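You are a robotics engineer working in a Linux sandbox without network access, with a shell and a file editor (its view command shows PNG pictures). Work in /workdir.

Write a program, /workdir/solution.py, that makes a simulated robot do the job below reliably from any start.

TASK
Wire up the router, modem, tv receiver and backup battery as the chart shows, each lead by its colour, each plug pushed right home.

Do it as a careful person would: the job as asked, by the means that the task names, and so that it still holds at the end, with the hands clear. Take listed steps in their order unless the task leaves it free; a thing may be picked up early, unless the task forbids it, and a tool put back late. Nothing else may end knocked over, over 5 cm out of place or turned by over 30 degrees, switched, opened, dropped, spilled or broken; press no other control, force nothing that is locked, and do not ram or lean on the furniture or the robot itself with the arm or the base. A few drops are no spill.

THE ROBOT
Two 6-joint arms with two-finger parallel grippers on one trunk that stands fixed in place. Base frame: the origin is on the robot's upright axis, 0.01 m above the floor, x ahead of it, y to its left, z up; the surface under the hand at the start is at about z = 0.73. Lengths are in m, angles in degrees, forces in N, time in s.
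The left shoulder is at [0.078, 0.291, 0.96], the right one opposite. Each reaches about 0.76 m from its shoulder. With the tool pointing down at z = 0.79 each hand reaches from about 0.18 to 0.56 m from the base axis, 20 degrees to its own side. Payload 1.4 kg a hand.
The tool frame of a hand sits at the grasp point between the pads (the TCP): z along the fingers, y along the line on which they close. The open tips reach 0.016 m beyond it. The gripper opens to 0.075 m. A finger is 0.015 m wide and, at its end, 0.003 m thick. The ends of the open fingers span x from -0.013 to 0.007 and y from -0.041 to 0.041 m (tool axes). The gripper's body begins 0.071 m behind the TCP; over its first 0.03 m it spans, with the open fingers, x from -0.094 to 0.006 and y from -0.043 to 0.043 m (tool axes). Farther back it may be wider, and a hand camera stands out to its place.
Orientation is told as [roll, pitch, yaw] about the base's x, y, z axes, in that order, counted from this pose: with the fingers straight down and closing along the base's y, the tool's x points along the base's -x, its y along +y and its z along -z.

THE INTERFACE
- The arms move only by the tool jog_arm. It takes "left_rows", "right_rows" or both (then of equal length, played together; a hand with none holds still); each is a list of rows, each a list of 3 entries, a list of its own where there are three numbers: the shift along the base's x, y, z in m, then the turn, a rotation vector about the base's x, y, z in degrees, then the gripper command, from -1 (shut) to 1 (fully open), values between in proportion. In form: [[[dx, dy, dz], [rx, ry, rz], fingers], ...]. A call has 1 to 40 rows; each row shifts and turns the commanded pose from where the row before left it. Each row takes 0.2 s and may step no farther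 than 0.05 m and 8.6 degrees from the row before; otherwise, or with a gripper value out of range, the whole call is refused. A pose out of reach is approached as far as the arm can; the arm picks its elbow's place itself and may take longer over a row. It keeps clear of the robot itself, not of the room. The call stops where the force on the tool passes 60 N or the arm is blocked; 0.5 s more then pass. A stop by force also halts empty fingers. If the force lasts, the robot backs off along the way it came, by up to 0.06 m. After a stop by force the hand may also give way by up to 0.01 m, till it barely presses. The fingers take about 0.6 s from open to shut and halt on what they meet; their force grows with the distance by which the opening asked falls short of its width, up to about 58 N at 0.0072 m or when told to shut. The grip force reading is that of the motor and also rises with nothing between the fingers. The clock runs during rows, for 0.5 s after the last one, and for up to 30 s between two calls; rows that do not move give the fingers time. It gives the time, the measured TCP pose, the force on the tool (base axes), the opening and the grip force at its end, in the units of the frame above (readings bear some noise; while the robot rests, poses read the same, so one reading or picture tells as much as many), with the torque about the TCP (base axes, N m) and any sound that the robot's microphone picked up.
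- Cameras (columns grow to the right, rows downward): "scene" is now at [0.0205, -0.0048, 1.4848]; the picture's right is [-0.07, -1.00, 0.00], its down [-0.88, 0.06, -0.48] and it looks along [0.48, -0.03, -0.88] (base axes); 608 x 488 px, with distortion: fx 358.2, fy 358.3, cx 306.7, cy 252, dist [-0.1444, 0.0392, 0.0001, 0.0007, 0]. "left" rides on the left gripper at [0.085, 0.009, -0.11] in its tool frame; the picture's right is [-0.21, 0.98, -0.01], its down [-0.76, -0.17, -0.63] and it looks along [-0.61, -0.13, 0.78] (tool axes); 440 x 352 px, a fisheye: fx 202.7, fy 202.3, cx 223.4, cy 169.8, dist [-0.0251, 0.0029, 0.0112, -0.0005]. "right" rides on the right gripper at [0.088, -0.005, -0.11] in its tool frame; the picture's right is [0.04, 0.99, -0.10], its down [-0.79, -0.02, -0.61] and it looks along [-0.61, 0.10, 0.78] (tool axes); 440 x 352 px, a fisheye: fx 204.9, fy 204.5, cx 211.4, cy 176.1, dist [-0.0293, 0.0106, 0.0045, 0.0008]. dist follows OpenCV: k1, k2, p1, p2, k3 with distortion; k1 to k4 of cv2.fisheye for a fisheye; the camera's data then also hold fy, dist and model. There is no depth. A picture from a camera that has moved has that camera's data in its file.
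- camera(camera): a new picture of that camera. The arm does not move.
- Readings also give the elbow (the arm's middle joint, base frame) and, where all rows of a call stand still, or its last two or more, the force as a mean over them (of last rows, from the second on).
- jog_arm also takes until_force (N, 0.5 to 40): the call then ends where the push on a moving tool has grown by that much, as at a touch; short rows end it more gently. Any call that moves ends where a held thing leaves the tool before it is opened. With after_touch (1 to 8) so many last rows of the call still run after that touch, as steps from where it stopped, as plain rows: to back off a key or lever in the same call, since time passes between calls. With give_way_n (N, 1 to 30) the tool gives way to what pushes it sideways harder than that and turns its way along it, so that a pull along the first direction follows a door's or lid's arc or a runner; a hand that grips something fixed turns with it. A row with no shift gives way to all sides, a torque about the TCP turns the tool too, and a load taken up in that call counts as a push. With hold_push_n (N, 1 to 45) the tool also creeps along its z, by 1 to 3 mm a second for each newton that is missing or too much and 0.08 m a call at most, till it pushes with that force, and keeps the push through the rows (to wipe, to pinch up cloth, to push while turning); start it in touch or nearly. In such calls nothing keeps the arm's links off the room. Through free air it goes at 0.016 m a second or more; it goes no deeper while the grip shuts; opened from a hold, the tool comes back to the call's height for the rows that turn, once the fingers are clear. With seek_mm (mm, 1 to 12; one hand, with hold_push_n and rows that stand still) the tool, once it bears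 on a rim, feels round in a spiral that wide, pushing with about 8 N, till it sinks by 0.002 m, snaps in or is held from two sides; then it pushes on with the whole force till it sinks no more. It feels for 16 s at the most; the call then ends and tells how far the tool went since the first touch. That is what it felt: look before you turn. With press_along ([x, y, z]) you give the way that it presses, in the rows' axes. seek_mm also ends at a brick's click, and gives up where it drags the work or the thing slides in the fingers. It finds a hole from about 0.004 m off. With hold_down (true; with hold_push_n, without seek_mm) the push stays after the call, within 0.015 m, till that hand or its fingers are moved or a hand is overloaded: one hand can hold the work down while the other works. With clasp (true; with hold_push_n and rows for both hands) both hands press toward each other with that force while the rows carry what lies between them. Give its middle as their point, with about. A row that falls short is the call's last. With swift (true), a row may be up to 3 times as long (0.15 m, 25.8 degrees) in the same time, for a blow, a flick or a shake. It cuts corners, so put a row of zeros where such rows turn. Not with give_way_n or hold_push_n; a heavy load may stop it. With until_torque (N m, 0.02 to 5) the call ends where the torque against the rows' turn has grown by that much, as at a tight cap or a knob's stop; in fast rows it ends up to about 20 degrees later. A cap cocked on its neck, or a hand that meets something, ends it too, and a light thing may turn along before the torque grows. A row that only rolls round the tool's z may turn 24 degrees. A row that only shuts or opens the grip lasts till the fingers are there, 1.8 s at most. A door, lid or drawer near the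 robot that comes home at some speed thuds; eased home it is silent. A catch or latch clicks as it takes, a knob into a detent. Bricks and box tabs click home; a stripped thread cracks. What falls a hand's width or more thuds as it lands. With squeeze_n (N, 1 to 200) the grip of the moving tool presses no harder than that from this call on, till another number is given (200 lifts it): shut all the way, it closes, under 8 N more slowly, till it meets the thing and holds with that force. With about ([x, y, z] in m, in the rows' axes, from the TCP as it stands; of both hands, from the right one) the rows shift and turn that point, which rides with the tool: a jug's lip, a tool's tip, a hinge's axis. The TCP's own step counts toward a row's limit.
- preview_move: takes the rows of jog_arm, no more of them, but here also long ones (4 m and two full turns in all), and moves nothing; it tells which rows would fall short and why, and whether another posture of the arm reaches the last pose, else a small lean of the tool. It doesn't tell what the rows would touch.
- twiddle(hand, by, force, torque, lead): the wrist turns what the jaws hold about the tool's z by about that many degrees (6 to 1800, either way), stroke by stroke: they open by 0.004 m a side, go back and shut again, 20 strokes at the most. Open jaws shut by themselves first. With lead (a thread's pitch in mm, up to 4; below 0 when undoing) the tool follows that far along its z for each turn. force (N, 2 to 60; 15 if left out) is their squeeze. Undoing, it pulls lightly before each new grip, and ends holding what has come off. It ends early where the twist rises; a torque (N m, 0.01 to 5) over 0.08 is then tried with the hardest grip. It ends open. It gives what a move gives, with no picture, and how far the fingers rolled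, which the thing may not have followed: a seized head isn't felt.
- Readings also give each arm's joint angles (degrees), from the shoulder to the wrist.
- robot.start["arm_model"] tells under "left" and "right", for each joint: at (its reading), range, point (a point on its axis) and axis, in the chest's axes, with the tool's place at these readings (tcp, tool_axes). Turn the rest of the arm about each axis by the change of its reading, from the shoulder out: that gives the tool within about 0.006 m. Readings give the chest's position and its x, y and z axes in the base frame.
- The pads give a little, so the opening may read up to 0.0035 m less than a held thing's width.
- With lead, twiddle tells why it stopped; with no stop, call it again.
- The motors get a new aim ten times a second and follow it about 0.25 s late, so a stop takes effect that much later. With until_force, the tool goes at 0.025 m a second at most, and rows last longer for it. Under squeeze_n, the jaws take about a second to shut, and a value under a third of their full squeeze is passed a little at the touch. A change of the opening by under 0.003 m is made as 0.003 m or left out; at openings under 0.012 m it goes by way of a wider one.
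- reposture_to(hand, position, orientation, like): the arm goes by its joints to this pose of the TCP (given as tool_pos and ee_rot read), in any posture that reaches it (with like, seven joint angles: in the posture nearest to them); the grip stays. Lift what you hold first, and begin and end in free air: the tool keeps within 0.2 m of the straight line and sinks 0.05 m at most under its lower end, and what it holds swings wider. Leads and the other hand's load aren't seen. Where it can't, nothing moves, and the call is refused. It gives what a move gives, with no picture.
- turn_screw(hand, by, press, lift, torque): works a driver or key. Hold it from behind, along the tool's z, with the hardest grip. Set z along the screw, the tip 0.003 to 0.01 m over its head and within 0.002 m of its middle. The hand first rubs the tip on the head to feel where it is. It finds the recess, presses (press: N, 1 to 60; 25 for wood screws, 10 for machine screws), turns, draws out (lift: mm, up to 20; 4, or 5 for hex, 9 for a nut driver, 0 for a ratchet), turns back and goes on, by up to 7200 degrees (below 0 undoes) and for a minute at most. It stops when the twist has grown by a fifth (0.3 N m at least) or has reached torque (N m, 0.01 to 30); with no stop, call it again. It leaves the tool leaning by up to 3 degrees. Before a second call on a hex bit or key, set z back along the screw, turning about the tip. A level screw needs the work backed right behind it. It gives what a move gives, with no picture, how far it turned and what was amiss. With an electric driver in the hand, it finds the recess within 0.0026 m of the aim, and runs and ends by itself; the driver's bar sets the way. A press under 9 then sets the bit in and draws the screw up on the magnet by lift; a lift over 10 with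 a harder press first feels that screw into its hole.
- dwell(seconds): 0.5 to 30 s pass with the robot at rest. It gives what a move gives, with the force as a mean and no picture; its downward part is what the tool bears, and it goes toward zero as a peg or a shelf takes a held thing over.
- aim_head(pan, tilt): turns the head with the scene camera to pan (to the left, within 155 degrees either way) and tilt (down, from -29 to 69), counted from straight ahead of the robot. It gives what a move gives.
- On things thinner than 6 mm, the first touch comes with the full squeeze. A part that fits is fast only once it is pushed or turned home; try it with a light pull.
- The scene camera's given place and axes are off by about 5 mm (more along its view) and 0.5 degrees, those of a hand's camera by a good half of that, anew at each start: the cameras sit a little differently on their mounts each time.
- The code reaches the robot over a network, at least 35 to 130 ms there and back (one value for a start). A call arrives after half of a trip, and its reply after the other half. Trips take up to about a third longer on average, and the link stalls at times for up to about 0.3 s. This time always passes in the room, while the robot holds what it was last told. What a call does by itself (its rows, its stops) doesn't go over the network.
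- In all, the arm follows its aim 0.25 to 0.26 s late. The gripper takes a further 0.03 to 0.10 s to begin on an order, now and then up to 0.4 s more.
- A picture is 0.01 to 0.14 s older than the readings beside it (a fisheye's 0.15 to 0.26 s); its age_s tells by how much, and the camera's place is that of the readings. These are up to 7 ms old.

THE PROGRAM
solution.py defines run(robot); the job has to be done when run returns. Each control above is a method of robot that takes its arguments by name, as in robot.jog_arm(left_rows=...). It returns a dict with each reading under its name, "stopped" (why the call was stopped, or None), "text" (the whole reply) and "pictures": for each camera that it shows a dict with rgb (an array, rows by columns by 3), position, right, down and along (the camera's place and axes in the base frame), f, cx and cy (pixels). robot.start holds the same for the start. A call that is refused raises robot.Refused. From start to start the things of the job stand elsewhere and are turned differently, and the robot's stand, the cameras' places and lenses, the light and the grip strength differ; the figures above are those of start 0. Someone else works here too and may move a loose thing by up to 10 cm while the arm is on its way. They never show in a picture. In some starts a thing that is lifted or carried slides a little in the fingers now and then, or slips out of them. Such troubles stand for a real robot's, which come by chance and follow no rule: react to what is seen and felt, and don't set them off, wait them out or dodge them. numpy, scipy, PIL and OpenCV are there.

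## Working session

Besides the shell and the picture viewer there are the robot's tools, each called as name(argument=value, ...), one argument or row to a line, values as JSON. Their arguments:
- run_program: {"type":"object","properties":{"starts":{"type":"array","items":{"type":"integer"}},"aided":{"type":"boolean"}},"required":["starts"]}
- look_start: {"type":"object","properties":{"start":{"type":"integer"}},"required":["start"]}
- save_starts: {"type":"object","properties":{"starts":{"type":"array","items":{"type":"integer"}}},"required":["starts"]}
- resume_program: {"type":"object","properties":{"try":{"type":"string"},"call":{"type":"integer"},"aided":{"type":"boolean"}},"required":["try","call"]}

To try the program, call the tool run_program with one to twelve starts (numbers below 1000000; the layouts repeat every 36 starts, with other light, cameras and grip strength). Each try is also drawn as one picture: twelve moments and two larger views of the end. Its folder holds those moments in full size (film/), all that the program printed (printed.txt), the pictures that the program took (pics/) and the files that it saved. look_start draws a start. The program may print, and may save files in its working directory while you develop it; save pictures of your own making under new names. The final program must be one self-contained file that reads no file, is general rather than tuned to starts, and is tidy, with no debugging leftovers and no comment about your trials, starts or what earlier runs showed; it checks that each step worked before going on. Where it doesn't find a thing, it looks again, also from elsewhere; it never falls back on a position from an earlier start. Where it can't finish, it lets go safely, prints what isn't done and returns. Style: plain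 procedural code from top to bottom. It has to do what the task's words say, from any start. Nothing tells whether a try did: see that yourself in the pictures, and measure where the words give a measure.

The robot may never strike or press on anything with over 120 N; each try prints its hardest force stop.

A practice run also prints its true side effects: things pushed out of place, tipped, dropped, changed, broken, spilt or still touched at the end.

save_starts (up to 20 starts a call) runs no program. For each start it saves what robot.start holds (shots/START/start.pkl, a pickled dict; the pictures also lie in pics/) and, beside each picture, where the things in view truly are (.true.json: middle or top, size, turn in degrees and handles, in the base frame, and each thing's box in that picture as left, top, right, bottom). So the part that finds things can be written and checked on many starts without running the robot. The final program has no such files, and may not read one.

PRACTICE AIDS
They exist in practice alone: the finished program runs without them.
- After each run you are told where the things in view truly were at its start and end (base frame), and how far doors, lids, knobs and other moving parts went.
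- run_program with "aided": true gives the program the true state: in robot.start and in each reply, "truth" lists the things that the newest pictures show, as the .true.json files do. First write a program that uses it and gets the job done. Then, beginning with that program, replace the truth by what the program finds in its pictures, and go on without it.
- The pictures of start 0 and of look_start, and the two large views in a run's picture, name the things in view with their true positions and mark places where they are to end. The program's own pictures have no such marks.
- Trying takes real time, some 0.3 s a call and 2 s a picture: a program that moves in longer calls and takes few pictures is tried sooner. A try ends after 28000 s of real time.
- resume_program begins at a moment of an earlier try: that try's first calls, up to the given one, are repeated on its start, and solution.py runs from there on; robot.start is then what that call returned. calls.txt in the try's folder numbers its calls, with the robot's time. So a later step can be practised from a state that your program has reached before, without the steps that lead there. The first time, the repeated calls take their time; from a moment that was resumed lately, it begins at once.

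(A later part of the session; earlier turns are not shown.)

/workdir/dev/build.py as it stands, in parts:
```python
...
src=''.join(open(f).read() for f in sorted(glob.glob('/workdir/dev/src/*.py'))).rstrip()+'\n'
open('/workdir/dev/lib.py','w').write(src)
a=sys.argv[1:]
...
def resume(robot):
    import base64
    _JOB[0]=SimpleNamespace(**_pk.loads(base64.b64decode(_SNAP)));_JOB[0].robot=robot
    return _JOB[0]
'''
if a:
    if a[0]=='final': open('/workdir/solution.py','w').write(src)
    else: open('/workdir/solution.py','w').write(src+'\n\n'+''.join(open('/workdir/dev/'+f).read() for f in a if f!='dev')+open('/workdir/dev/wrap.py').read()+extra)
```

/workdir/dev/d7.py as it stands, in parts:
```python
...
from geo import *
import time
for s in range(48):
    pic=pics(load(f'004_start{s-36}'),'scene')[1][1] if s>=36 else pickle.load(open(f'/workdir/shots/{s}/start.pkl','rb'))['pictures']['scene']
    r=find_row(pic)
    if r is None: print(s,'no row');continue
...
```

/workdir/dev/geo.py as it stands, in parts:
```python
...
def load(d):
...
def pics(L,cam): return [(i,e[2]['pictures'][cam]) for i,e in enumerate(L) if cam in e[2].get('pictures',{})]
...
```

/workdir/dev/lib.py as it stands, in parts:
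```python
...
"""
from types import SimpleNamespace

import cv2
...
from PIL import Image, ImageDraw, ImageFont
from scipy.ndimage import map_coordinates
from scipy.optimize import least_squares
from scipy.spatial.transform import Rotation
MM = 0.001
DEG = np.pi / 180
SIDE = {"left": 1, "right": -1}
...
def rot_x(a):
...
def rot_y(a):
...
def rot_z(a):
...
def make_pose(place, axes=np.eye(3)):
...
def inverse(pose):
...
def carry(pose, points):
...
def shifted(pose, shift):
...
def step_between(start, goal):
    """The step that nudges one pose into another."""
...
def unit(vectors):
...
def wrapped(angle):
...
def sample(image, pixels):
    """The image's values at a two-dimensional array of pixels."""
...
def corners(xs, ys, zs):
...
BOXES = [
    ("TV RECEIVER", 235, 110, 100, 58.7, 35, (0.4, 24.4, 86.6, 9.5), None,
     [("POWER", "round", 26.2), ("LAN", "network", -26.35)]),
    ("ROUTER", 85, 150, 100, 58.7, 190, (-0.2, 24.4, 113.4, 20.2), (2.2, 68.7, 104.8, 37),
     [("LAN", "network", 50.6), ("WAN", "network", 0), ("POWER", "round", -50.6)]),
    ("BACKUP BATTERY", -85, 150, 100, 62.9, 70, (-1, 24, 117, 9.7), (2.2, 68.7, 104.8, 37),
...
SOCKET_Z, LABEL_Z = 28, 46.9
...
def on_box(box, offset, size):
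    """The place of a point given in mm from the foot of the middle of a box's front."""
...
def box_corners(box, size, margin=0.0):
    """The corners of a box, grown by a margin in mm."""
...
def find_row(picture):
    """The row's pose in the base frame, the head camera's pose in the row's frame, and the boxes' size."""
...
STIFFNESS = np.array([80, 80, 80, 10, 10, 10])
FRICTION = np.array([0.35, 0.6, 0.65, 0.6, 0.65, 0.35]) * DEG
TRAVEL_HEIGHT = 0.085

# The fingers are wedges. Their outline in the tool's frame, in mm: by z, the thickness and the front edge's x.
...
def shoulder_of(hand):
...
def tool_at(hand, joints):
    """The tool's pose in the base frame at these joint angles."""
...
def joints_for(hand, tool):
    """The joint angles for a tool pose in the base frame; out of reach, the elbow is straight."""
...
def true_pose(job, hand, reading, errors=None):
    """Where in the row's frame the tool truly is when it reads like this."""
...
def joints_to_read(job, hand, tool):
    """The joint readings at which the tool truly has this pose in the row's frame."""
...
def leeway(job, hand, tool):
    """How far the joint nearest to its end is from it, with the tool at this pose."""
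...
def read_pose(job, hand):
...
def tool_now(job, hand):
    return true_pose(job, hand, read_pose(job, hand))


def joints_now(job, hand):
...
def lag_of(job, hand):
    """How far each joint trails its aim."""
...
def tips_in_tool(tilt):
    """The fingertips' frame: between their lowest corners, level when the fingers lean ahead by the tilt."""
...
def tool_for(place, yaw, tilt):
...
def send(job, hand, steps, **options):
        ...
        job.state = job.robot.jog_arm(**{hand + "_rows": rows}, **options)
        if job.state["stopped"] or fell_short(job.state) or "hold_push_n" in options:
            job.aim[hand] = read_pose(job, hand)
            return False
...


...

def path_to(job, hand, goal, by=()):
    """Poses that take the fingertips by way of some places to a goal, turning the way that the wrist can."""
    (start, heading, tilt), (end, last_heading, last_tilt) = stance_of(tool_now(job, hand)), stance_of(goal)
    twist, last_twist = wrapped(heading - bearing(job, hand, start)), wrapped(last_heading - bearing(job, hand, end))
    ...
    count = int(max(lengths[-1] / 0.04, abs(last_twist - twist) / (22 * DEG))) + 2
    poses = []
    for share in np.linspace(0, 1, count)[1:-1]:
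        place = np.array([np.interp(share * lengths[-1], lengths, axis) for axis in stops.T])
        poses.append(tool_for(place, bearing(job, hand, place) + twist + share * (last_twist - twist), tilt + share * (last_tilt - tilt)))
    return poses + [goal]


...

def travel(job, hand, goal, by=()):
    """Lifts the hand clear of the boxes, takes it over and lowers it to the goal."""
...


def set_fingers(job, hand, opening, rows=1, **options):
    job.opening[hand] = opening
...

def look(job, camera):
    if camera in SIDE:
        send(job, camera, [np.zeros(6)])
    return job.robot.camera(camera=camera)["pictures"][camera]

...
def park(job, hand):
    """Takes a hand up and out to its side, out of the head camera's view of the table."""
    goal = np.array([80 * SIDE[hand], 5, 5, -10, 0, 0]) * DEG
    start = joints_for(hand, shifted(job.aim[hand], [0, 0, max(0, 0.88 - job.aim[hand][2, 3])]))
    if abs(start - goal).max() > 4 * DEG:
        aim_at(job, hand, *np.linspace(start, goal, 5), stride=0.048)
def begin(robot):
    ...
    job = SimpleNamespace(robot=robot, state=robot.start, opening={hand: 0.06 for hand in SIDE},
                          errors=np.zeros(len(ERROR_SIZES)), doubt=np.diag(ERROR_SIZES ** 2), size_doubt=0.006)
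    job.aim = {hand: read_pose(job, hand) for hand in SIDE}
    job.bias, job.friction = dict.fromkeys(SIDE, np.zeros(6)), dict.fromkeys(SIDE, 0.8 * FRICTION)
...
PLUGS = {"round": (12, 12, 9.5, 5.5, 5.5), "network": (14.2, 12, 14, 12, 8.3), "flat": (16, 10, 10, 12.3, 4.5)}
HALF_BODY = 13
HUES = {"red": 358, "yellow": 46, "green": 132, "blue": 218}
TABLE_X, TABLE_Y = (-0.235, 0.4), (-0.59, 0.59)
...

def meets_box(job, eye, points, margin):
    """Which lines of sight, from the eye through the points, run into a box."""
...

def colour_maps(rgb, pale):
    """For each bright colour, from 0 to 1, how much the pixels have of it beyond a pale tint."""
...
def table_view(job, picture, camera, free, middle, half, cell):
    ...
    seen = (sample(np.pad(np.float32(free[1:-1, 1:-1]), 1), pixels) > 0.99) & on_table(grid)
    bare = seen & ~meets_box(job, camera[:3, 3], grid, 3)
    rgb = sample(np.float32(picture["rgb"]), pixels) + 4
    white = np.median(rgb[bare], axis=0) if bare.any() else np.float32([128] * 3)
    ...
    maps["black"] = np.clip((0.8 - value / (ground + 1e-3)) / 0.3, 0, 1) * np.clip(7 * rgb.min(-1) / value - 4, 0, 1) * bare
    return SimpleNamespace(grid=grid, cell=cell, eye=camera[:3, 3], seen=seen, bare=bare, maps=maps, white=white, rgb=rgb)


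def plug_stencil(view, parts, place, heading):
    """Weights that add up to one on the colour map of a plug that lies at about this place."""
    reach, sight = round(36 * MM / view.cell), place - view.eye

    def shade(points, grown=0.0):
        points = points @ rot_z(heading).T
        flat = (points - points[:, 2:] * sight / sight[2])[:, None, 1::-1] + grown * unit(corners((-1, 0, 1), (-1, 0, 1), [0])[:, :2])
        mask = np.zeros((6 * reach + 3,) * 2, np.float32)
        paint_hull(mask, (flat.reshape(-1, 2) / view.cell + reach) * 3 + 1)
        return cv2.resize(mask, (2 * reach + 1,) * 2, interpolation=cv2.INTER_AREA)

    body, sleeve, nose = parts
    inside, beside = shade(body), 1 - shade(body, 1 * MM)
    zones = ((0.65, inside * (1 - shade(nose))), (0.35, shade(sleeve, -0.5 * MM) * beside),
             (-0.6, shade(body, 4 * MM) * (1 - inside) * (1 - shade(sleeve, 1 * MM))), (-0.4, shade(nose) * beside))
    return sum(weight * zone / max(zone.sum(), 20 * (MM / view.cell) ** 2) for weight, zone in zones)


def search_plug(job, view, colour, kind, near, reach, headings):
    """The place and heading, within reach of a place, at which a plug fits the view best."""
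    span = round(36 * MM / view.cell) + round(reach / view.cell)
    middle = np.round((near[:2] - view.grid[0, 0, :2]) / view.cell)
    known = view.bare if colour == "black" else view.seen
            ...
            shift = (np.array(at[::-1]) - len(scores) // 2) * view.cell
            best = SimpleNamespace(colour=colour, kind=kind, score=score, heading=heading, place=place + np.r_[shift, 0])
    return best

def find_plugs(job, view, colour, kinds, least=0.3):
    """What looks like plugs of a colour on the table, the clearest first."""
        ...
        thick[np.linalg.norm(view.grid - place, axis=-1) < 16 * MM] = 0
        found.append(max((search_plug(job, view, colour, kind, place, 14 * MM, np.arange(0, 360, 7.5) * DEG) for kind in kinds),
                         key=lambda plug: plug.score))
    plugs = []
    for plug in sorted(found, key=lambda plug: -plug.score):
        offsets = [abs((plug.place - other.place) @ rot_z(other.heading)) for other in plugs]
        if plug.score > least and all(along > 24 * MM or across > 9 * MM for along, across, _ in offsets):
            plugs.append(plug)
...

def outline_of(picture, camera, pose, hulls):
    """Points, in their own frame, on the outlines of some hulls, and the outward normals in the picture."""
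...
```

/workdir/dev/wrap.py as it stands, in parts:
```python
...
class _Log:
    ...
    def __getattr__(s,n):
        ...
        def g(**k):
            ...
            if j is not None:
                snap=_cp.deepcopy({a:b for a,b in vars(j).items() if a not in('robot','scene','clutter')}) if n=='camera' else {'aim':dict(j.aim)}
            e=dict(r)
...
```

View /tmp/m.png

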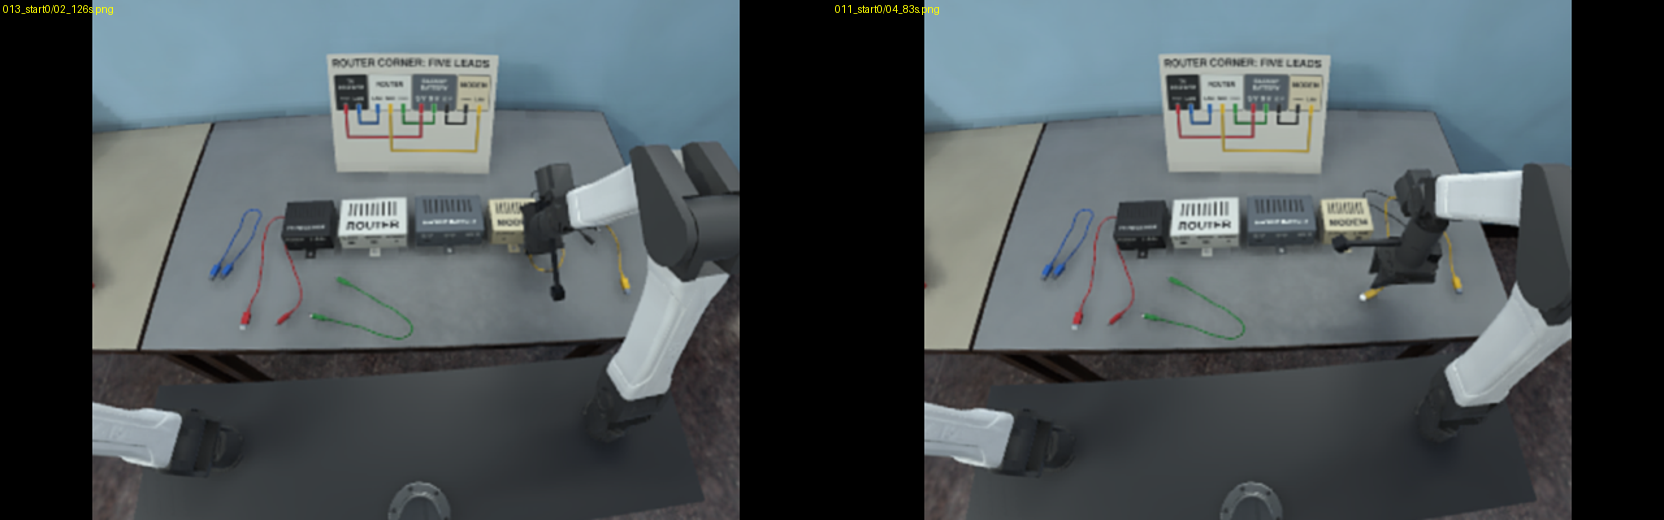

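```bash
cd /workdir/dev; cp src/40_plugs.py old_40_plugs.py; python3 - <<'E'
import re
def sub(f,a,b):
    s=open(f).read(); assert a in s,(f,a); open(f,'w').write(s.replace(a,b,1))
sub('src/10_head.py','from types import SimpleNamespace\n','import time\nfrom itertools import product\nfrom types import SimpleNamespace\n')
sub('src/10_head.py','from scipy.ndimage import map_coordinates\n','')
f='src/30_arm.py'
sub(f,'''        if job.state["stopped"] or fell_short(job.state) or "hold_push_n" in options:
''','''        job.sounds += str(job.state.get("heard", ""))
        if job.state.get("heard"): note("    heard", job.state["heard"])  # DEV
        if job.state["stopped"] or fell_short(job.state):
            note("    STOPPED", hand, job.state["stopped"], {k: v for k, v in job.state.items() if "reach" in k})  # DEV
''')
sub(f,'''FRICTION = np.array([0.35, 0.6, 0.65, 0.6, 0.65, 0.35]) * DEG
''','''FRICTION = np.array([0.35, 0.6, 0.65, 0.6, 0.65, 0.35]) * DEG
UNREAD_GIVE = 0.047
''')
sub(f,'''    return true_pose(job, hand, read_pose(job, hand))
''','''    """The tool's true pose; under load the links give a little more than the motors read."""
    return true_pose(job, hand, tool_at(hand, joints_now(job, hand) - UNREAD_GIVE * lag_of(job, hand)))
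''')
sub(f,'''    if camera in SIDE:
        send(job, camera, [np.zeros(6)])
''','''    """A picture, taken once the arms have come to rest."""
    time.sleep(0.35)
''')
sub(f,'''    poses = []
    for share in np.linspace(0, 1, count)[1:-1]:
        place = np.array([np.interp(share * lengths[-1], lengths, axis) for axis in stops.T])
''','''    shoulder, poses = carry(inverse(job.row), shoulder_of(hand)), []
    nearest = min(0.33, *np.linalg.norm((stops - shoulder)[[0, -1], :2], axis=1))
    for share in np.linspace(0, 1, count)[1:-1]:
        place = np.array([np.interp(share * lengths[-1], lengths, axis) for axis in stops.T])
        out = (place - shoulder) * [1, 1, 0]
        place += unit(out) * max(0, nearest - np.linalg.norm(out))
''')
s=open(f).read()
a=s.index('def travel(');b=s.index('def set_fingers')
s=s[:a]+'''def travel(job, hand, *goals, by=()):
    """Lifts the hand clear of the boxes, takes it over and lowers it through the goals; the other hand makes room."""
    park(job, "left" if hand == "right" else "right")
    start = tool_now(job, hand)
    step = step_between(start, goals[0])
    if np.linalg.norm(step[:2]) < 0.015 and np.linalg.norm(step[3:]) < 12 * DEG:
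        return move(job, hand, *goals)
    return move(job, hand, raised(start), *path_between(job, hand, raised(start), raised(goals[0]), by), *goals)


'''+s[b:]
s=s.replace('def path_to(job, hand, goal, by=()):','def path_between(job, hand, origin, goal, by):').replace('stance_of(tool_now(job, hand)), stance_of(goal)','stance_of(origin), stance_of(goal)')
s=s.replace('''    goal = np.array([80 * SIDE[hand], 5, 5, -10, 0, 0]) * DEG
    start = joints_for(hand, shifted(job.aim[hand], [0, 0, max(0, 0.88 - job.aim[hand][2, 3])]))
''','''    goal = np.array([68 * SIDE[hand], 2, 20, -42, 0, 0]) * DEG
    start = joints_for(hand, shifted(job.aim[hand], [0, 0, max(0, 0.85 - job.aim[hand][2, 3])]))
''')
s=s.replace('''size_doubt=0.006)
''','''size_doubt=0.006, sounds="", reach={})
''')
open(f,'w').write(s)

f='src/40_plugs.py'
s=open(f).read()
s=s[:s.index('def outline_of')]
a=s.index('def meets_box');b=s.index('def colour_maps')
s=s[:a]+'''def box_blocks(job, margin=0.0):
    """The lowest and highest corner of each box."""
    return [box_corners(box, job.size, margin)[[0, -1]] for box in BOXES]


def tab_blocks(job):
    """The same for the tabs by which the boxes are screwed down."""
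    return [on_box(box, np.array([[-25, -13, 0], [0, 13, 4]]), job.size) for box in BOXES]


def plug_blocks(sockets):
    """The same for plugs that sit in these sockets."""
    return [socket.place + np.array([[-40, -10, -9], [0, 10, 9]]) * MM for socket in sockets]


def filled(job):
    return [socket for socket in job.sockets if socket.filled]


def meets(blocks, eye, points):
    """Which lines of sight, from the eye through the points, run into a block."""
    hit = np.zeros(points.shape[:-1], bool)
    for block in blocks:
        ends = (block - eye) / (points - eye + 1e-12)[..., None, :]
        hit |= np.maximum(ends.min(-2).max(-1), 0) < ends.max(-2).min(-1)
    return hit


'''+s[b:]
s=s.replace('''    bare = seen & ~meets_box(job, camera[:3, 3], grid, 3)
''','''    seen &= ~meets([job.chart] + plug_blocks(filled(job)), camera[:3, 3], grid)
    bare = seen & ~meets(box_blocks(job, 3) + tab_blocks(job), camera[:3, 3], grid)
''')
s=s.replace('''maps=maps, white=white, rgb=rgb)
''','''maps=maps,
                           rgb=rgb,  # DEV
                           clutter=np.max(list(maps.values()), axis=0))


def value_at(view, values, places):
    """What a map of a view holds at some places on the table."""
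    cells = (np.reshape(places, (-1, 3)) - view.grid[0, 0])[:, 1::-1] / view.cell
    return sample(np.float32(values), cells.reshape(-1, np.shape(places)[-2], 2)).reshape(np.shape(places)[:-1])


def head_view(job):
    """The whole table as the head sees it, with both hands out of the way."""
    for hand in SIDE:
        park(job, hand)
    picture = look(job, "scene")
    return table_view(job, picture, job.head, np.ones(picture["rgb"].shape[:2], bool), (0.02, 0), (0.26, 0.6), 2 * MM)


def hand_view(job, hand, place):
    """The table round a place as a hand's camera sees it."""
    picture = look(job, hand)
    camera = tool_now(job, hand) @ job.mount[hand]
    return table_view(job, picture, camera, clear_of_hand(job, hand, picture, 1), place, (0.08, 0.08), 0.75 * MM)
''')
s=s.replace('''            best = SimpleNamespace(colour=colour, kind=kind, score=score, heading=heading, place=place + np.r_[shift, 0])''','''            best = SimpleNamespace(colour=colour, kind=kind, view=view, score=score, heading=heading, place=place + np.r_[shift, 0])''')
s=s.replace('''def find_plugs(job, view, colour, kinds, least=0.3):''','''def search_any_plug(job, view, colour, near, reach):
    """The same for whichever kind of plug that lead has, lying any way round."""
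    kinds = sorted({socket.kind for socket in job.sockets if socket.colour == colour and not socket.filled})
    rough = max((search_plug(job, view, colour, kind, near, reach, np.arange(0, 360, 9) * DEG) for kind in kinds),
                key=lambda plug: plug.score)
    return max((search_plug(job, view, colour, kind, rough.place, 4 * MM, rough.heading + np.arange(-8, 9, 2) * DEG) for kind in kinds),
               key=lambda plug: plug.score)


def find_plugs(job, view, colour):''')
s=s.replace('''        found.append(max((search_plug(job, view, colour, kind, place, 14 * MM, np.arange(0, 360, 7.5) * DEG) for kind in kinds),
                         key=lambda plug: plug.score))
''','''        found.append(search_any_plug(job, view, colour, place, 14 * MM))
''').replace('plug.score > least','plug.score > 0.35')
s+='''def crowding(spot, first, last):
    """How much lies beside a stretch of a plug or lead, in mm along it, where the fingers have to go."""
    edge = PLUGS.get(spot.kind, [LEAD_WIDTH])[0] / 2 + 3.3 * spot.view.cell / MM
    sides = np.array([corners(np.arange(first, last + 1, 1.5), side * np.linspace(edge, edge + 8, 6), [0]) for side in (1, -1)])
    return value_at(spot.view, spot.view.clutter, spot.place + sides * MM @ rot_z(spot.heading).T).mean(1).max()


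def lead_spots(view, colour):
    """Places where a lead runs straight and on its own, so that it can be taken there."""
    lead, sigma = np.float32(view.maps[colour]), MM / view.cell
    sharp, wide = (cv2.GaussianBlur(lead, (0, 0), blur * sigma) for blur in (1.5, 6))
    dx, dy = np.gradient(sharp)
    even, odd, total = (cv2.GaussianBlur(term, (0, 0), 5 * sigma) for term in (dy * dy - dx * dx, -2 * dx * dy, dx * dx + dy * dy))
    crest = sharp > 0.9 * cv2.dilate(sharp, np.ones((3, 3)))
    cells = np.argwhere(crest & view.bare & (sharp > 0.2) & (wide < 0.62 * sharp) & (np.hypot(even, odd) > 0.75 * total))
    return [SimpleNamespace(colour=colour, kind="lead", view=view, place=view.grid[i, j], heading=np.arctan2(odd[i, j], even[i, j]) / 2)
            for i, j in cells]


def way_along(view, colour, start):
    """A map of how far it is from a place along a lead; where the lead seems broken off, a guess."""
    distance = np.linalg.norm((view.grid - start)[..., :2], axis=-1)
    lead = cv2.dilate(np.uint8(view.maps[colour] > 0.15), np.ones((3, 3))) > 0
    way, reached = np.full(lead.shape, np.inf), distance < 8 * MM
    for step in range(round(0.7 / view.cell)):
        way[reached & np.isinf(way)] = 1.1 * step * view.cell
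        reached = (cv2.dilate(np.uint8(reached), np.ones((3, 3))) > 0) & lead
    return np.where(np.isinf(way), distance + 0.1, way)


'''
s=s.replace('HALF_BODY = 13\n','HALF_BODY, LEAD_WIDTH = 13, 4\n')
open(f,'w').write(s)
E
cat > src/50_handling.py <<'E'
# ---------------------------------------------------------------- taking plugs up and laying them down

# A plug is pushed in with the fingers leaning toward its nose, their tips on the rear of its body.
TILT, GRIP_BEHIND = 33 * DEG, 9.5 * MM

# Points on the fingers, the gripper's body and its camera, in the tool's frame; and the robot's own shelf.
FINGERS = np.vstack([finger_corners(0.027, side) for side in (1, -1)])
HAND = np.vstack([FINGERS, (FINGERS[2:] + FINGERS[:-2]) / 2, corners((-94, -60, -27, 6), (-45, -15, 15, 45), (-71, -130)) * MM,
                  corners((65, 108), (-22, 22), (-98, -135)) * MM])
SHELF = np.array([[-0.3, -0.46, 0.86], [0.16, 0.46, 0.92]])

# Where, and turned which ways, a plug may be laid down in front of the boxes.
LAY_PLACES = corners(np.arange(-0.17, -0.07, 0.023), np.arange(-0.45, 0.46, 0.025), [0])
LAY_HEADINGS = np.arange(0, 360, 10) * DEG


def room_at(job, tool, sockets):
    """How far the hand keeps off the boxes, the chart, the shelf and the plugs in some sockets."""
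    def gap(points, blocks):
        low, high = np.transpose(blocks, (1, 0, 2))[:, :, None]
        return np.linalg.norm(points - np.clip(points, low, high), axis=-1).min()

    points = carry(tool, HAND)
    return min(gap(points, box_blocks(job) + plug_blocks(sockets) + [job.chart]), gap(carry(job.row, points), [SHELF]))


def can_stand(job, hand, tool, sockets):
    """Whether the hand can come down to this pose and go up again."""
    return leeway(job, hand, tool) > 4 * DEG and leeway(job, hand, raised(tool)) > 1 * DEG and room_at(job, tool, sockets) > 6 * MM


def reach_of(job, hand, tilt):
    """For each place and heading to lay down at, whether the hand can stand there with this tilt."""
    if (hand, tilt) not in job.reach:
        job.reach[hand, tilt] = np.array([[abs(wrapped(heading - bearing(job, hand, place))) < 135 * DEG
                                           and can_stand(job, hand, tool_for(place, heading, tilt), job.sockets)
                                           for heading in LAY_HEADINGS] for place in LAY_PLACES])
    return job.reach[hand, tilt]


def socket_for(job, plug):
    """The nearest empty socket that the chart gives to this plug."""
    empty = [socket for socket in job.sockets if not socket.filled and socket.colour == plug.colour]
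    return min(empty, key=lambda socket: (socket.kind != plug.kind, np.linalg.norm(socket.place - plug.place)))


def plan_laying(job, spot, grip):
    """The cost, place and heading of the best way to lay down what is taken with this grip."""
    scene, ways = job.scene, np.c_[np.cos(LAY_HEADINGS), np.sin(LAY_HEADINGS), 0 * LAY_HEADINGS]
    own = (scene.maps[spot.colour] > 0.15) & (np.linalg.norm(scene.grid - spot.place, axis=-1) < 0.05)
    free = cv2.distanceTransform(np.uint8((scene.clutter < 0.3) | own), cv2.DIST_L2, 3) * scene.cell
    room = value_at(scene, free, LAY_PLACES[:, None, None] + ways[:, None] * np.array([[-0.025], [0], [0.02]])).min(-1)
    moved = np.linalg.norm(LAY_PLACES - spot.place, axis=1)[:, None]
    cost = 5 * np.clip(1 - room / 0.04, 0, 1) ** 2 + moved + 10 * abs(LAY_PLACES[:, :1] + 0.125) + 2 * (moved < 0.04)
    cost += 50 * ~np.roll(reach_of(job, grip.hand, grip.tilt), round(grip.turned / LAY_HEADINGS[1]), axis=1)
    ends = [socket for socket in job.sockets if socket.colour == spot.colour]
    for socket in ends:
        slack = max(np.linalg.norm(spot.place - socket.place), np.linalg.norm(ends[0].place - ends[1].place) + 0.12)
        cost += 60 * socket.filled * np.maximum(np.linalg.norm(LAY_PLACES - socket.place, axis=1) - slack, 0)[:, None]
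    if spot.kind == "lead":
        drawn = np.linalg.norm(LAY_PLACES - spot.end, axis=1)[:, None] - np.linalg.norm(spot.place - spot.end)
        cost += 30 * np.maximum(spot.pull - drawn, 0) + 4 * moved + 0.5 * abs(wrapped(LAY_HEADINGS - spot.heading))
    else:
        socket = socket_for(job, spot)
        x, y, _ = (LAY_PLACES - spot.place + 0.08 * rot_z(spot.heading)[:, 0]).T
        bend = wrapped(np.arctan2(y, x)[:, None] - LAY_HEADINGS)
        taken = np.any([reach_of(job, hand, TILT) for hand in socket.hands], axis=0)
        for share, stray in product((0.1, 0.3, 0.5), (-12 * DEG, 12 * DEG)):
            sprung = np.int32(np.round((LAY_HEADINGS + share * bend + stray) / LAY_HEADINGS[1])) % len(LAY_HEADINGS)
            cost += 0.7 * ~np.take_along_axis(taken, sprung, axis=1)
        cost += 0.6 * abs(bend) + (3 * np.linalg.norm(LAY_PLACES - socket.place, axis=1) + 4 * (taken.sum(1) < 12))[:, None]
    i, j = np.unravel_index(cost.argmin(), cost.shape)
    return cost[i, j], LAY_PLACES[i], LAY_HEADINGS[j]


def grip_pose(spot, grip, height):
    """The tool's pose for a grip, with the fingertips at this height."""
    heading = spot.heading + grip.turned
    return tool_for(spot.place * [1, 1, 0] + rot_z(heading) @ [-grip.behind, 0, height], heading, grip.tilt)


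def carrying_grips(job, spot):
    """The best grip, for each hand and each way round, that can move a plug or lead on the table."""
    grips = []
    for hand, turned in product(SIDE, (0, np.pi)):
        options = [SimpleNamespace(hand=hand, turned=turned, tilt=tilt * DEG, behind=(4 - along * np.cos(turned)) * MM, final=False,
                                   cost=abs(tilt - 15) / 40 + abs(along) / 10 + 10 * crowding(spot, along - 8, along + 8))
                   for tilt in (15, 33, 0, -18) for along in ((0,) if spot.kind == "lead" else (0, 7, -7))]
        fitting = (grip for grip in sorted(options, key=lambda grip: grip.cost)
                   if grip.cost < 4.5 and can_stand(job, hand, grip_pose(spot, grip, 0), filled(job)))
        grips.append(next(fitting, None))
    return [grip for grip in grips if grip]


def choose_grip(job, spot, tolerance, before=None):
    """The grip to push a plug in with, if there is one and the plug lies free enough; else one to move it with."""
    if spot.kind != "lead" and crowding(spot, -22, 24) < tolerance:
        for hand in socket_for(job, spot).hands:
            grip = SimpleNamespace(hand=hand, turned=0, tilt=TILT, behind=GRIP_BEHIND * job.size, final=True)
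            if can_stand(job, hand, grip_pose(spot, grip, 0), filled(job)):
                return grip
    return min(carrying_grips(job, spot), default=None,
               key=lambda grip: grip.cost + plan_laying(job, spot, grip)[0] + 0.7 * (before is not None and grip.hand != before.hand))


def look_closer(job, hand, spot, reach):
    """A plug or a stretch of lead as the hand's camera finds it near where it was, or None."""
    view = hand_view(job, hand, spot.place)
    if spot.kind != "lead":
        plug = search_any_plug(job, view, spot.colour, spot.place, reach)
        dev_view(job, plug)  # DEV
        return plug if plug.score > 0.45 else None
    spots = [other for other in lead_spots(view, spot.colour) if np.linalg.norm(other.place - spot.place) < reach]
    best = min(spots, default=None, key=lambda other: np.linalg.norm(other.place - spot.place) + 0.1 * crowding(other, -8, 8))
    if best:
        best.heading = spot.heading + wrapped(2 * (best.heading - spot.heading)) / 2
        best.end, best.pull = spot.end, spot.pull
        dev_view(job, best)  # DEV
    return best


def touch_down(job, spot, grip):
    """Lowers the open fingers round a plug or lead till they rest on something; tells at what height."""
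    settle(job, grip.hand, grip_pose(spot, grip, 14 * MM), 2 * MM)
    for depth in (-5 * MM, -11 * MM, -17 * MM):
        ease(job, grip.hand, grip_pose(spot, grip, depth))
        floor = stance_of(tool_now(job, grip.hand))[0][2]
        if floor > depth + 3 * MM:
            break
    return floor


def held_width(job, hand):
    """The width of what the fingers hold, in mm at size 1."""
    return (job.state[hand + "_grip_width"] / MM + 0.9) / job.size


def take(job, spot, grip):
    """Shuts the fingers on a plug or lead and notes how it sits in them; gives it as last seen, or None."""
    hand = grip.hand
    job.opening[hand] = (PLUGS.get(spot.kind, [8])[0] + 11) * MM
    travel(job, hand, grip_pose(spot, grip, 26 * MM))
    seen = look_closer(job, hand, spot, 8 * MM)
    if seen is None or abs(wrapped(seen.heading - spot.heading)) > 20 * DEG:
        return None
    place, sight = seen.place, seen.place - seen.view.eye
    for _ in range(3):
        floor = touch_down(job, seen, grip)
        seen.place = place + sight / sight[2] * np.clip(floor, -6 * MM, 4 * MM)
        miss = step_between(tool_now(job, hand), grip_pose(seen, grip, floor))[:3] @ rot_z(seen.heading)
        note("    down: floor", round(floor / MM, 1), "miss", miss / MM, dev_plug(job, hand))  # DEV
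        if abs(miss[0]) < (3.5 if grip.final else 7) * MM and abs(miss[1]) < 4 * MM:
            break
    if floor > 8.5 * MM:
        return None
    set_fingers(job, hand, 0, 2)
    tips, heading, tilt = stance_of(tool_now(job, hand))
    ahead = (seen.place - tips) @ rot_z(heading)[:, 0]
    grip.held = tips_in_tool(tilt) @ make_pose([ahead, 0, 0], rot_z(grip.turned))
    note("    shut: width", round(held_width(job, hand), 1), "ahead", round(ahead / MM, 1), "z", round(tips[2] / MM, 1), dev_plug(job, hand))  # DEV
    return seen


def let_go(job, hand):
    set_fingers(job, hand, 0.032)
    move(job, hand, raised(tool_now(job, hand)))


def round_the_front(job, hand, goal):
    """Places by which a lead is drawn round the front of the boxes, not over them."""
    start, end = stance_of(tool_now(job, hand))[0], stance_of(goal)[0]
    stops = [[-0.09, start[1], TRAVEL_HEIGHT]] * bool(start[0] > -0.05) + [[-0.09, end[1], TRAVEL_HEIGHT]] * bool(end[0] > -0.07)
    return stops if abs(start[1] - end[1]) > 0.03 else []


def lay_down(job, spot, grip, lean=0.0):
    """Lays the held plug or lead on a free part of the table; with a lean, one that stood on edge falls flat."""
    _, place, heading = plan_laying(job, spot, grip)
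    note("  lay at", place[:2] / MM, round(wrapped(heading) / DEG), "cost", round(_, 1), "lean", lean)  # DEV
    goals = [make_pose(place + [0, 0, 8 * MM * lean], rot_z(heading) @ rot_x(way * lean)) @ inverse(grip.held) for way in (1, -1)]
    goal = max(goals, key=lambda goal: min(leeway(job, grip.hand, goal), 20 * room_at(job, goal, job.sockets)))
    travel(job, grip.hand, *(shifted(goal, [0, 0, z * MM]) for z in (20, 8, 0, -4)), by=round_the_front(job, grip.hand, goal))
    note("    laid", dev_plug(job, grip.hand))  # DEV
    let_go(job, grip.hand)
    spot.place, spot.heading = place + [0, 0, 6 * MM], heading


def fetch(job, plug, tolerance):
    """Takes a plug up ready to be pushed in, laying it down and taking it anew as often as that needs."""
    grip = choose_grip(job, plug, tolerance)
    if grip is None:
        return None
    job.opening[grip.hand] = 0.05
    travel(job, grip.hand, grip_pose(plug, grip, 0.07))
    for reach in (0.02, 0.04, 0.04, 0.04, 0.04):
        plug = look_closer(job, grip.hand, plug, reach)
        grip = plug and choose_grip(job, plug, tolerance, grip)
        note("  grip", grip and (grip.hand, "FINAL" if grip.final else (round(grip.turned), round(grip.tilt / DEG), round(grip.cost, 1))))  # DEV
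        plug = grip and take(job, plug, grip)
        if plug is None:
            return None
        width = held_width(job, grip.hand)
        kinds = {socket.kind for socket in job.sockets if socket.colour == plug.colour and not socket.filled}
        misfit, plug.kind, on_edge = min((abs(width - PLUGS[kind][side]), kind, side) for kind in kinds for side in (0, 1))
        if not 2.5 < width < 21:
            let_go(job, grip.hand)
            return None
        if grip.final and misfit < 1.1 and not on_edge and grip.hand in socket_for(job, plug).hands:
            return plug, grip
        lay_down(job, plug, grip, 50 * DEG * (on_edge and misfit < 0.6))
        tolerance += 0.03
    return None


def draw_out(job, colour, plug):
    """Takes a lead near a plug that can't be got at, or at its far end, and draws it onto the free table."""
    spots = [spot for spot in lead_spots(job.scene, colour) if crowding(spot, -10, 10) < 0.1]
    if not spots:
        return
    places = np.array([spot.place for spot in spots])
    if plug:
        order = abs(value_at(job.scene, way_along(job.scene, colour, plug.place - 0.025 * rot_z(plug.heading)[:, 0]), places) - 0.015)
    else:
        order = -np.linalg.norm(places - [-0.1, 0, 0], axis=1)
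    for index in np.argsort(order)[::3]:
        spot = spots[index]
        spot.end, spot.pull = (plug.place, 0.07) if plug else (spot.place, 0.14)
        grip = choose_grip(job, spot, 0)
        if grip:
            note("  draw out", colour, spot.place[:2] / MM, round(order[index], 3), grip.hand, round(grip.tilt / DEG))  # DEV
            spot = take(job, spot, grip)
            if spot and 2 < held_width(job, grip.hand) < 21:
                lay_down(job, spot, grip)
            else:
                let_go(job, grip.hand)
            return


E
cat > src/60_insert.py <<'E'
# ---------------------------------------------------------------- plugging in

# How hard the nose is held against a box while it feels for the socket, and the arm's stiffness there in N/m.
LIGHT_PUSH = np.array([3.0, 0, 0])
SPRING = np.array([0, 200, 450])


def nose_at(job, grip):
    """Where the held plug's nose is, from the socket's mouth."""
    return (inverse(grip.mouth) @ tool_now(job, grip.hand) @ grip.nose)[:3, 3]


def with_nose_at(grip, offset, axes=np.eye(3)):
    """The tool's pose with the nose at this offset from the socket's mouth."""
    return grip.mouth @ make_pose(offset, axes) @ inverse(grip.nose)


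def sight_socket(job, grip, socket):
    """Notes where the socket's mouth lies by the arm's own reckoning, from what the hand's camera sees."""
    seen = place_hand(job, grip.hand, look(job, grip.hand))
    grip.mouth = make_pose(socket.place)
    if seen is not None:
        grip.mouth = tool_now(job, grip.hand) @ inverse(seen) @ grip.mouth
    note("    sight", seen is not None and step_between(make_pose(socket.place), grip.mouth) / U6, "nose", nose_at(job, grip) / MM, dev_plug(job, grip.hand))  # DEV


def press(job, grip, force, rows=3):
    """Lets the nose press with a force, from where the joints stand."""
    joints = joints_now(job, grip.hand)
    goal = joints + job.bias[grip.hand] + lead_for(job, grip.hand, joints, np.asarray(force, float), grip.nose[:3, 3])
    aim_at(job, grip.hand, *np.linspace(joints_for(grip.hand, job.aim[grip.hand]), goal, rows + 1)[1:])


def feel_for_socket(job, grip, sunk):
    """Slides the nose to and fro over the box's front, line by line, till it is deeper than sunk or is held."""
    nose, span = nose_at(job, grip), 2.5 * MM
    drag, way = np.array([0, 1.5, 2.2]), np.array([0, np.sign(nose[1]), -np.sign(nose[2])])
    for _ in range(36):
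        if nose[0] > sunk or "snap" in job.sounds:
            return True
        way[1] = -way[1]
        if nose[2] * way[2] > span:
            way[2], span = -way[2], span + 1.5 * MM
        if span > 8 * MM or held_width(job, grip.hand) < 8:
            break
        wanted = np.array([0, way[1] * (1.3 * MM + 0.4 * span) - nose[1], way[2] * 1.1 * MM])
        press(job, grip, LIGHT_PUSH + way * drag + SPRING * wanted)
        moved = nose_at(job, grip) - nose
        nose, sunk = nose + moved, min(sunk, nose[0] + 3 * MM)
        note("      feel", (nose / MM).round(1), (way * drag)[1:].round(1))  # DEV
        if drag[1] > 3.8 and abs(moved[1]) < 1.2 * MM:
            return True
        drag = np.clip(drag + 0.8 * SPRING * (wanted - moved) * way, 0.3, 7)
    return False


def push_home(job, grip):
    """Pushes the plug on, ever harder and at last rocking it, till it is heard to snap in."""
    lever = grip.nose[:3, :3].T @ (grip.nose[:3, 3] - tips_in_tool(0)[:3, 3])
    droop = np.clip(0.6 * nose_at(job, grip)[2] / lever[0], -8 * DEG, 8 * DEG)
    for force, pitch, yaw in ((6, 0, 0), (10, 0, 0), (13, 0, 0), (16, 0, 0), (18, 0, 0), (17, 4, 0), (17, -4, 0), (18, 0, 3), (18, 0, -3)):
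        if "snap" in job.sounds:
            break
        goal = with_nose_at(grip, nose_at(job, grip) + [3 * MM, 0, 0], rot_z(yaw * DEG) @ rot_y(pitch * DEG - droop))
        lead = lead_for(job, grip.hand, joints_to_read(job, grip.hand, goal), np.array([force, 0, 0]), grip.nose[:3, 3])
        ease(job, grip.hand, goal, lead, stride=0.009)
        note("      push", force, pitch, yaw, step_between(grip.mouth, tool_now(job, grip.hand) @ grip.nose) / U6, dev_plug(job, grip.hand))  # DEV
        if job.state["stopped"] or np.linalg.norm(nose_at(job, grip)[1:]) > 10 * MM:
            break
    press(job, grip, [1, 0, 0], 4)
    press(job, grip, [0, 0, 0], 1)
    note("    rest", (nose_at(job, grip) / MM).round(1), dev_plug(job, grip.hand))  # DEV
    return "snap" in job.sounds


def back_off(job, grip):
    """Draws the nose straight back from the box."""
    for force in (0, 4, 8, 12):
        goal = with_nose_at(grip, nose_at(job, grip) * [0, 1, 1] - [10 * MM, 0, 0])
        ease(job, grip.hand, goal, lead_for(job, grip.hand, joints_now(job, grip.hand), np.array([-force, 0, 0]), grip.nose[:3, 3]))
        if nose_at(job, grip)[0] < -4 * MM:
            return


def plug_in(job, plug, grip):
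    """Brings the held plug to its socket and pushes it home; if that fails, lays it down again."""
    hand, socket = grip.hand, socket_for(job, plug)
    _, height, length = PLUGS[plug.kind][:3]
    grip.nose = grip.held @ make_pose(np.array([HALF_BODY + length, 0, height / 2 - 0.7]) * job.size * MM)
    grip.mouth = make_pose(socket.place)
    before = with_nose_at(grip, [-14 * MM, 0, 0])
    travel(job, hand, before, by=round_the_front(job, hand, before))
    sunk = 2.5 * MM
    for _ in range(2):
        if abs(held_width(job, hand) - PLUGS[plug.kind][0]) > 2:
            break
        sight_socket(job, grip, socket)
        job.sounds = job.sounds.replace("snap", "")
        settle(job, hand, with_nose_at(grip, [-5 * MM, 0, 0]), 1.5 * MM)
        ease(job, hand, with_nose_at(grip, [3 * MM, 0, 0]), stride=0.003)
        note("    touch", (nose_at(job, grip) / MM).round(1))  # DEV
        press(job, grip, LIGHT_PUSH)
        note("    light", (nose_at(job, grip) / MM).round(1))  # DEV
        if not feel_for_socket(job, grip, sunk):
            back_off(job, grip)
            break
        if push_home(job, grip):
            socket.filled = True
            note("  IN", socket.name, plug.colour, plug.kind, hand, "off", (nose_at(job, grip) / MM - [length * job.size, 0, 0]).round(1))  # DEV
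            set_fingers(job, hand, 0.03)
            move(job, hand, shifted(tool_now(job, hand), [-0.008, 0, 0.025]), raised(shifted(tool_now(job, hand), [-0.025, 0, 0])))
            return True
        sunk = nose_at(job, grip)[0] + 2.5 * MM
        back_off(job, grip)
    plug.place, plug.heading = socket.place - [0.04, 0, 0.022], 0.0
    lay_down(job, plug, grip)
    return False


E
cat > src/70_main.py <<'E'
# ---------------------------------------------------------------- the job

def survey(job):
    """Finds the boxes and reads the chart, turning the head if need be; tells whether both were made out."""
    pan, tilt = job.state["head pan, tilt"]
    for left, up in ((0, 0), (0, 0), (0, 5), (8, 0), (-8, 0), (0, -5), (14, 8), (-14, 8)):
        if left or up:
            job.state = job.robot.aim_head(pan=pan + left, tilt=min(tilt - up, 68))
        picture = look(job, "scene")
        row = find_row(picture)
        chart = row and read_chart(picture, row[1])
        if chart:
            job.row, job.head, job.size = row
            job.colours, job.chart = chart[0], np.array([chart[1].min(0) - 0.01, chart[1].max(0) + 0.01])
            return True
    return False


def list_sockets(job):
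    """The sockets from left to right, each with its lead's colour and the hands that can push a plug into it."""
    sockets = []
    for box in BOXES:
        for label, kind, y in box[8]:
            place = on_box(box, [0, y, SOCKET_Z], job.size)
            play = {hand: leeway(job, hand, tool_for(place - [0.022, 0, 0.005], 0, TILT)) for hand in SIDE}
            hands = [hand for hand in sorted(SIDE, key=lambda hand: -play[hand]) if play[hand] >= min(8 * DEG, max(play.values()))]
            sockets.append(SimpleNamespace(name=f"{box[0]} {label}", kind=kind, place=place, hands=hands,
                                           colour=job.colours[len(sockets)], filled=False))
    return sockets


def next_plug(job, setbacks):
    """The colour to go on with, and its plug if the head sees one: short, half-done and free-lying leads first."""
    options = []
    for colour in sorted({socket.colour for socket in job.sockets if not socket.filled}):
        ends = [socket for socket in job.sockets if socket.colour == colour]
        cost = 4 * np.linalg.norm(ends[0].place - ends[1].place) - any(socket.filled for socket in ends) + 0.7 * setbacks[colour]
        plugs = find_plugs(job, job.scene, colour)[:sum(not socket.filled for socket in ends)]
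        options.append((cost + 4, colour, None))
        for plug in plugs:
            socket = socket_for(job, plug)
            sights = socket.place + corners((-3, -15), np.arange(-16, 17, 2), (0, 15)) * MM - job.scene.eye
            others = np.max([found for other, found in job.scene.maps.items() if other != colour], axis=0)
            barred = value_at(job.scene, others, job.scene.eye + sights * (6 * MM - job.scene.eye[2]) / sights[:, 2:]).max()
            trouble = 4 * crowding(plug, -22, 24) + 1.5 * barred + 2 * np.linalg.norm(plug.place - socket.place) - 2 * plug.score
            options.append((cost + trouble + (not carrying_grips(job, plug)), colour, plug))
    return min(options, key=lambda option: option[0])[1:]


def wire_up(job):
    """Plugs in one plug after another, looking at the table anew before each."""
    setbacks = dict.fromkeys(job.colours, 0)
    for _ in range(30):
        if len(filled(job)) == len(job.sockets):
            return
        job.scene = head_view(job)
        colour, plug = next_plug(job, setbacks)
        note("NEXT", colour, plug and (plug.kind, plug.place[:2] / MM, round(wrapped(plug.heading) / DEG), round(plug.score, 2)), setbacks[colour])  # DEV
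        taken = plug and fetch(job, plug, 0.05 + 0.03 * setbacks[colour])
        if taken and plug_in(job, *taken):
            setbacks[colour] = 0
            continue
        setbacks[colour] += 1
        note("  SETBACK")  # DEV
        if not taken:
            job.scene = head_view(job)
            again = plug and search_any_plug(job, job.scene, colour, plug.place, 6 * MM)
            if plug is None or again.score > plug.score - 0.15:
                draw_out(job, colour, again)


def run(robot):
    if "_SNAP" in globals(): return wire_up(resume(robot))  # DEV
    job = begin(robot)
    for hand in SIDE:
        park(job, hand)
    if not survey(job):
        print("Not done: the boxes and the chart could not be made out, so no lead is plugged in.")
        return
    for hand in SIDE:
        calibrate(job, hand)
        park(job, hand)
    job.sockets = list_sockets(job)
    note("size", job.size, ["".join(h[0] for h in s.hands) for s in job.sockets])  # DEV
    wire_up(job)
    for hand in SIDE:
        park(job, hand)
    look(job, "scene")  # DEV
    for socket in job.sockets:
        if not socket.filled:
            print(f"Not done: the {socket.colour} lead is not plugged into {socket.name}.")
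E
cat >> wrap.py <<'E'
U6=np.repeat([MM,DEG],3)
def dev_plug(job,h):
    s=job.state
    P=[t for t in s.get('truth',[]) if 'plug' in t['name']]
    t=min(P,key=lambda t:np.linalg.norm(np.subtract(t['centre'],s[h+'_tool_pos'])),default=None)
    q=joints_now(job,h)
    F=np.linalg.lstsq(np.transpose([lead_for(job,h,q,f,tips_in_tool(0)[:3,3])/FRICTION for f in np.eye(3)]),lag_of(job,h)/FRICTION,rcond=None)[0]
    return f"F{F.round(1)} w{s[h+'_grip_width']/MM:.1f}"+(f" T{t['centre']} {t['yaw']} {t.get('tilt')}" if t else '')
def dev_view(job,p):
    v=p.view;im=np.uint8(np.clip(v.rgb*140,0,255))
    a=(p.place-v.grid[0,0])[1::-1]/v.cell;b=a+np.array([np.sin(p.heading),np.cos(p.heading)])*30
    cv2.line(im,tuple(np.int32(a*16)),tuple(np.int32(b*16)),(255,0,255),1,cv2.LINE_AA,4)
    job.robot.log[-1][2]['view']=cv2.imencode('.jpg',im[::-1,::-1,::-1])[1]
    note('    see',p.kind,(p.place[:2]/MM).round(1),round(wrapped(p.heading)/DEG),'score',round(getattr(p,'score',0),2),'crowd',round(float(crowding(p,-22,24)),2))
E
sed -i "s/('robot','scene','clutter')/('robot','scene','reach')/" wrap.py
python3 - <<'E'
s=open('/workdir/dev/build.py').read()
s=s.replace("open('/workdir/dev/lib.py','w').write(src)","clean=''.join(l for l in src.splitlines(True) if not l.rstrip().endswith('# DEV'))\nopen('/workdir/dev/lib.py','w').write(src+'def note(*a): print(*a)\\n')")
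s=s.replace("if a[0]=='final': open('/workdir/solution.py','w').write(src)","if a[0]=='final': open('/workdir/solution.py','w').write(clean)")
s=s.replace("_JOB[0].robot=robot\n","_JOB[0].robot=robot;_JOB[0].reach={}\n")
open('/workdir/dev/build.py','w').write(s)
E
python3 build.py dev; cat > d8.py <<'E'
from lib import *
from geo import *
import time,sys
print(tool_at('left',np.array([68,2,20,-42,0,0])*DEG)[:3,3])
for s in map(int,sys.argv[1:]):
    L=load(f'004_start{s}');i,pic=pics(L,'scene')[1]
    job=SimpleNamespace(errors=np.zeros(22),reach={})
    job.row,job.head,job.size=find_row(pic);c=read_chart(pic,job.head)
    job.colours, job.chart = c[0], np.array([c[1].min(0) - 0.01, c[1].max(0) + 0.01])
    job.sockets=list_sockets(job);print(s,["".join(h[0] for h in s.hands) for s in job.sockets])
    t=time.time();job.scene=table_view(job,pic,job.head,np.ones(pic['rgb'].shape[:2],bool),[0.02,0],[.26,.6],.002);t1=time.time()
    print(next_plug(job,dict.fromkeys(job.colours,0))[0],t1-t,time.time()-t1)
    for c in sorted(set(job.colours)):
        for p in find_plugs(job,job.scene,c)[:2]:
            t=time.time();g=choose_grip(job,p,.05);l=g and not g.final and plan_laying(job,p,g)
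            print(' ',c,p.kind[0],(p.place[:2]/MM).round(),round(wrapped(p.heading)/DEG),'cr %.2f'%crowding(p,-22,24),g and (g.hand,'FINAL' if g.final else (round(g.turned),round(g.tilt/DEG),round(float(g.cost),1))),l and (round(float(l[0]),1),(l[1][:2]/MM).round().tolist(),round(wrapped(l[2])/DEG)),len(lead_spots(job.scene,c)),'%.1fs'%(time.time()-t))
E
python3 d8.py 0 1 3
```

```text
[0.1798 0.5964 0.9468]
0 ['l', 'l', 'lr', 'lr', 'lr', 'rl', 'rl', 'r', 'r', 'r']
black 0.34845733642578125 1.434898853302002
  black r [  52. -438.] -164 cr 0.00 ('right', (3, 15, 0.0)) (1.0, [-124.0, -125.0], 110) 166 2.5s
  black r [   2. -422.] -148 cr 0.45 ('right', (3, 15, 3.3)) (1.0, [-124.0, -75.0], 120) 166 0.0s
  blue n [-50. 428.] 155 cr 0.71 None None 225 0.0s
  blue n [-50. 458.] 160 cr 0.63 None None 225 0.0s
  green r [-168.  202.] 74 cr 0.00 ('left', 'FINAL') False 191 0.0s
  green r [-84. 156.] 59 cr 0.00 ('left', 'FINAL') False 191 0.0s
  red f [-170.  360.] 171 cr 0.01 ('left', (3, 15, 0.1)) (1.1, [-124.0, 175.0], -110) 303 2.4s
  red r [-172.  276.] 135 cr 0.00 ('left', (3, 15, 0.0)) (0.7, [-124.0, 175.0], -110) 303 0.0s
  yellow n [-110. -476.] -177 cr 0.03 ('right', (3, 15, 0.7)) (0.8, [-124.0, -175.0], 110) 479 0.0s
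  yellow n [-118. -386.] 142 cr 0.00 ('right', (3, 15, 0.0)) (0.7, [-124.0, -175.0], 100) 479 0.0s
1 ['l', 'l', 'l', 'lr', 'lr', 'rl', 'rl', 'rl', 'r', 'r']
black 0.35174012184143066 1.0416674613952637
  black r [ -18. -554.] 146 cr 0.00 ('right', (3, 15, 0.0)) (1.2, [-124.0, -200.0], 90) 216 2.5s
  black r [  36. -506.] 122 cr 0.00 ('right', (3, 33, 0.4)) (1.4, [-147.0, -75.0], 120) 216 0.0s
  blue n [-176.  414.] 147 cr 0.13 ('left', (3, 33, 3.5)) (0.8, [-124.0, 200.0], -110) 143 1.2s
  blue n [-156.  378.] 119 cr 0.16 ('left', (0, 15, 0.8)) (0.6, [-124.0, 225.0], -90) 143 1.3s
  green r [-136.  116.] 81 cr 0.00 ('right', 'FINAL') False 81 0.0s
  green r [-94. 136.] 90 cr 0.00 ('right', 'FINAL') False 81 0.0s
  red f [-58. 260.] -162 cr 0.01 ('left', (3, 15, 0.0)) (1.4, [-147.0, -100.0], -130) 249 0.0s
  red f [-18. 258.] -125 cr 0.30 None None 249 0.0s
  yellow n [-100. -144.] 178 cr 0.00 ('right', (3, 15, 0.0)) (0.9, [-124.0, -400.0], -110) 371 1.3s
  yellow n [ -58. -246.] 128 cr 0.34 ('right', (3, 15, 4.5)) (1.1, [-147.0, -75.0], 120) 371 0.0s
3 ['l', 'l', 'lr', 'lr', 'lr', 'rl', 'rl', 'rl', 'r', 'r']
blue 0.3400449752807617 1.236253261566162
  black r [ -14. -456.] -160 cr 0.01 ('right', (3, 15, 0.0)) (1.1, [-147.0, -125.0], 120) 326 2.5s
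  black r [  32. -460.] -14 cr 0.13 ('right', (0, 15, 0.0)) (1.1, [-147.0, -150.0], 110) 326 0.0s
  blue n [ 60. 380.] 166 cr 0.02 ('left', (3, 15, 0.1)) (1.6, [-170.0, 100.0], -120) 145 2.5s
  blue n [ -0. 498.] 149 cr 0.07 ('left', (3, 15, 0.9)) (1.0, [-124.0, 175.0], -100) 145 1.3s
  green r [-138.   44.] 92 cr 0.00 ('right', 'FINAL') False 174 0.0s
  green r [-110.   74.] 124 cr 0.00 ('left', (3, 15, 0.0)) (0.7, [-124.0, 150.0], 120) 174 0.0s
  red f [-76. 318.] 149 cr 0.01 ('left', (3, 15, 0.2)) (1.3, [-147.0, 125.0], -110) 231 0.0s
  red r [-96. 284.] 149 cr 0.02 ('left', (3, 15, 0.5)) (0.9, [-124.0, 450.0], 110) 231 0.0s
  yellow n [-110. -216.] -160 cr 0.01 ('right', (3, 15, 0.2)) (0.8, [-124.0, -400.0], -110) 156 0.0s
  yellow n [ -62. -246.] -153 cr 0.03 ('right', (3, 15, 0.6)) (1.0, [-124.0, -400.0], -100) 156 0.0s
```

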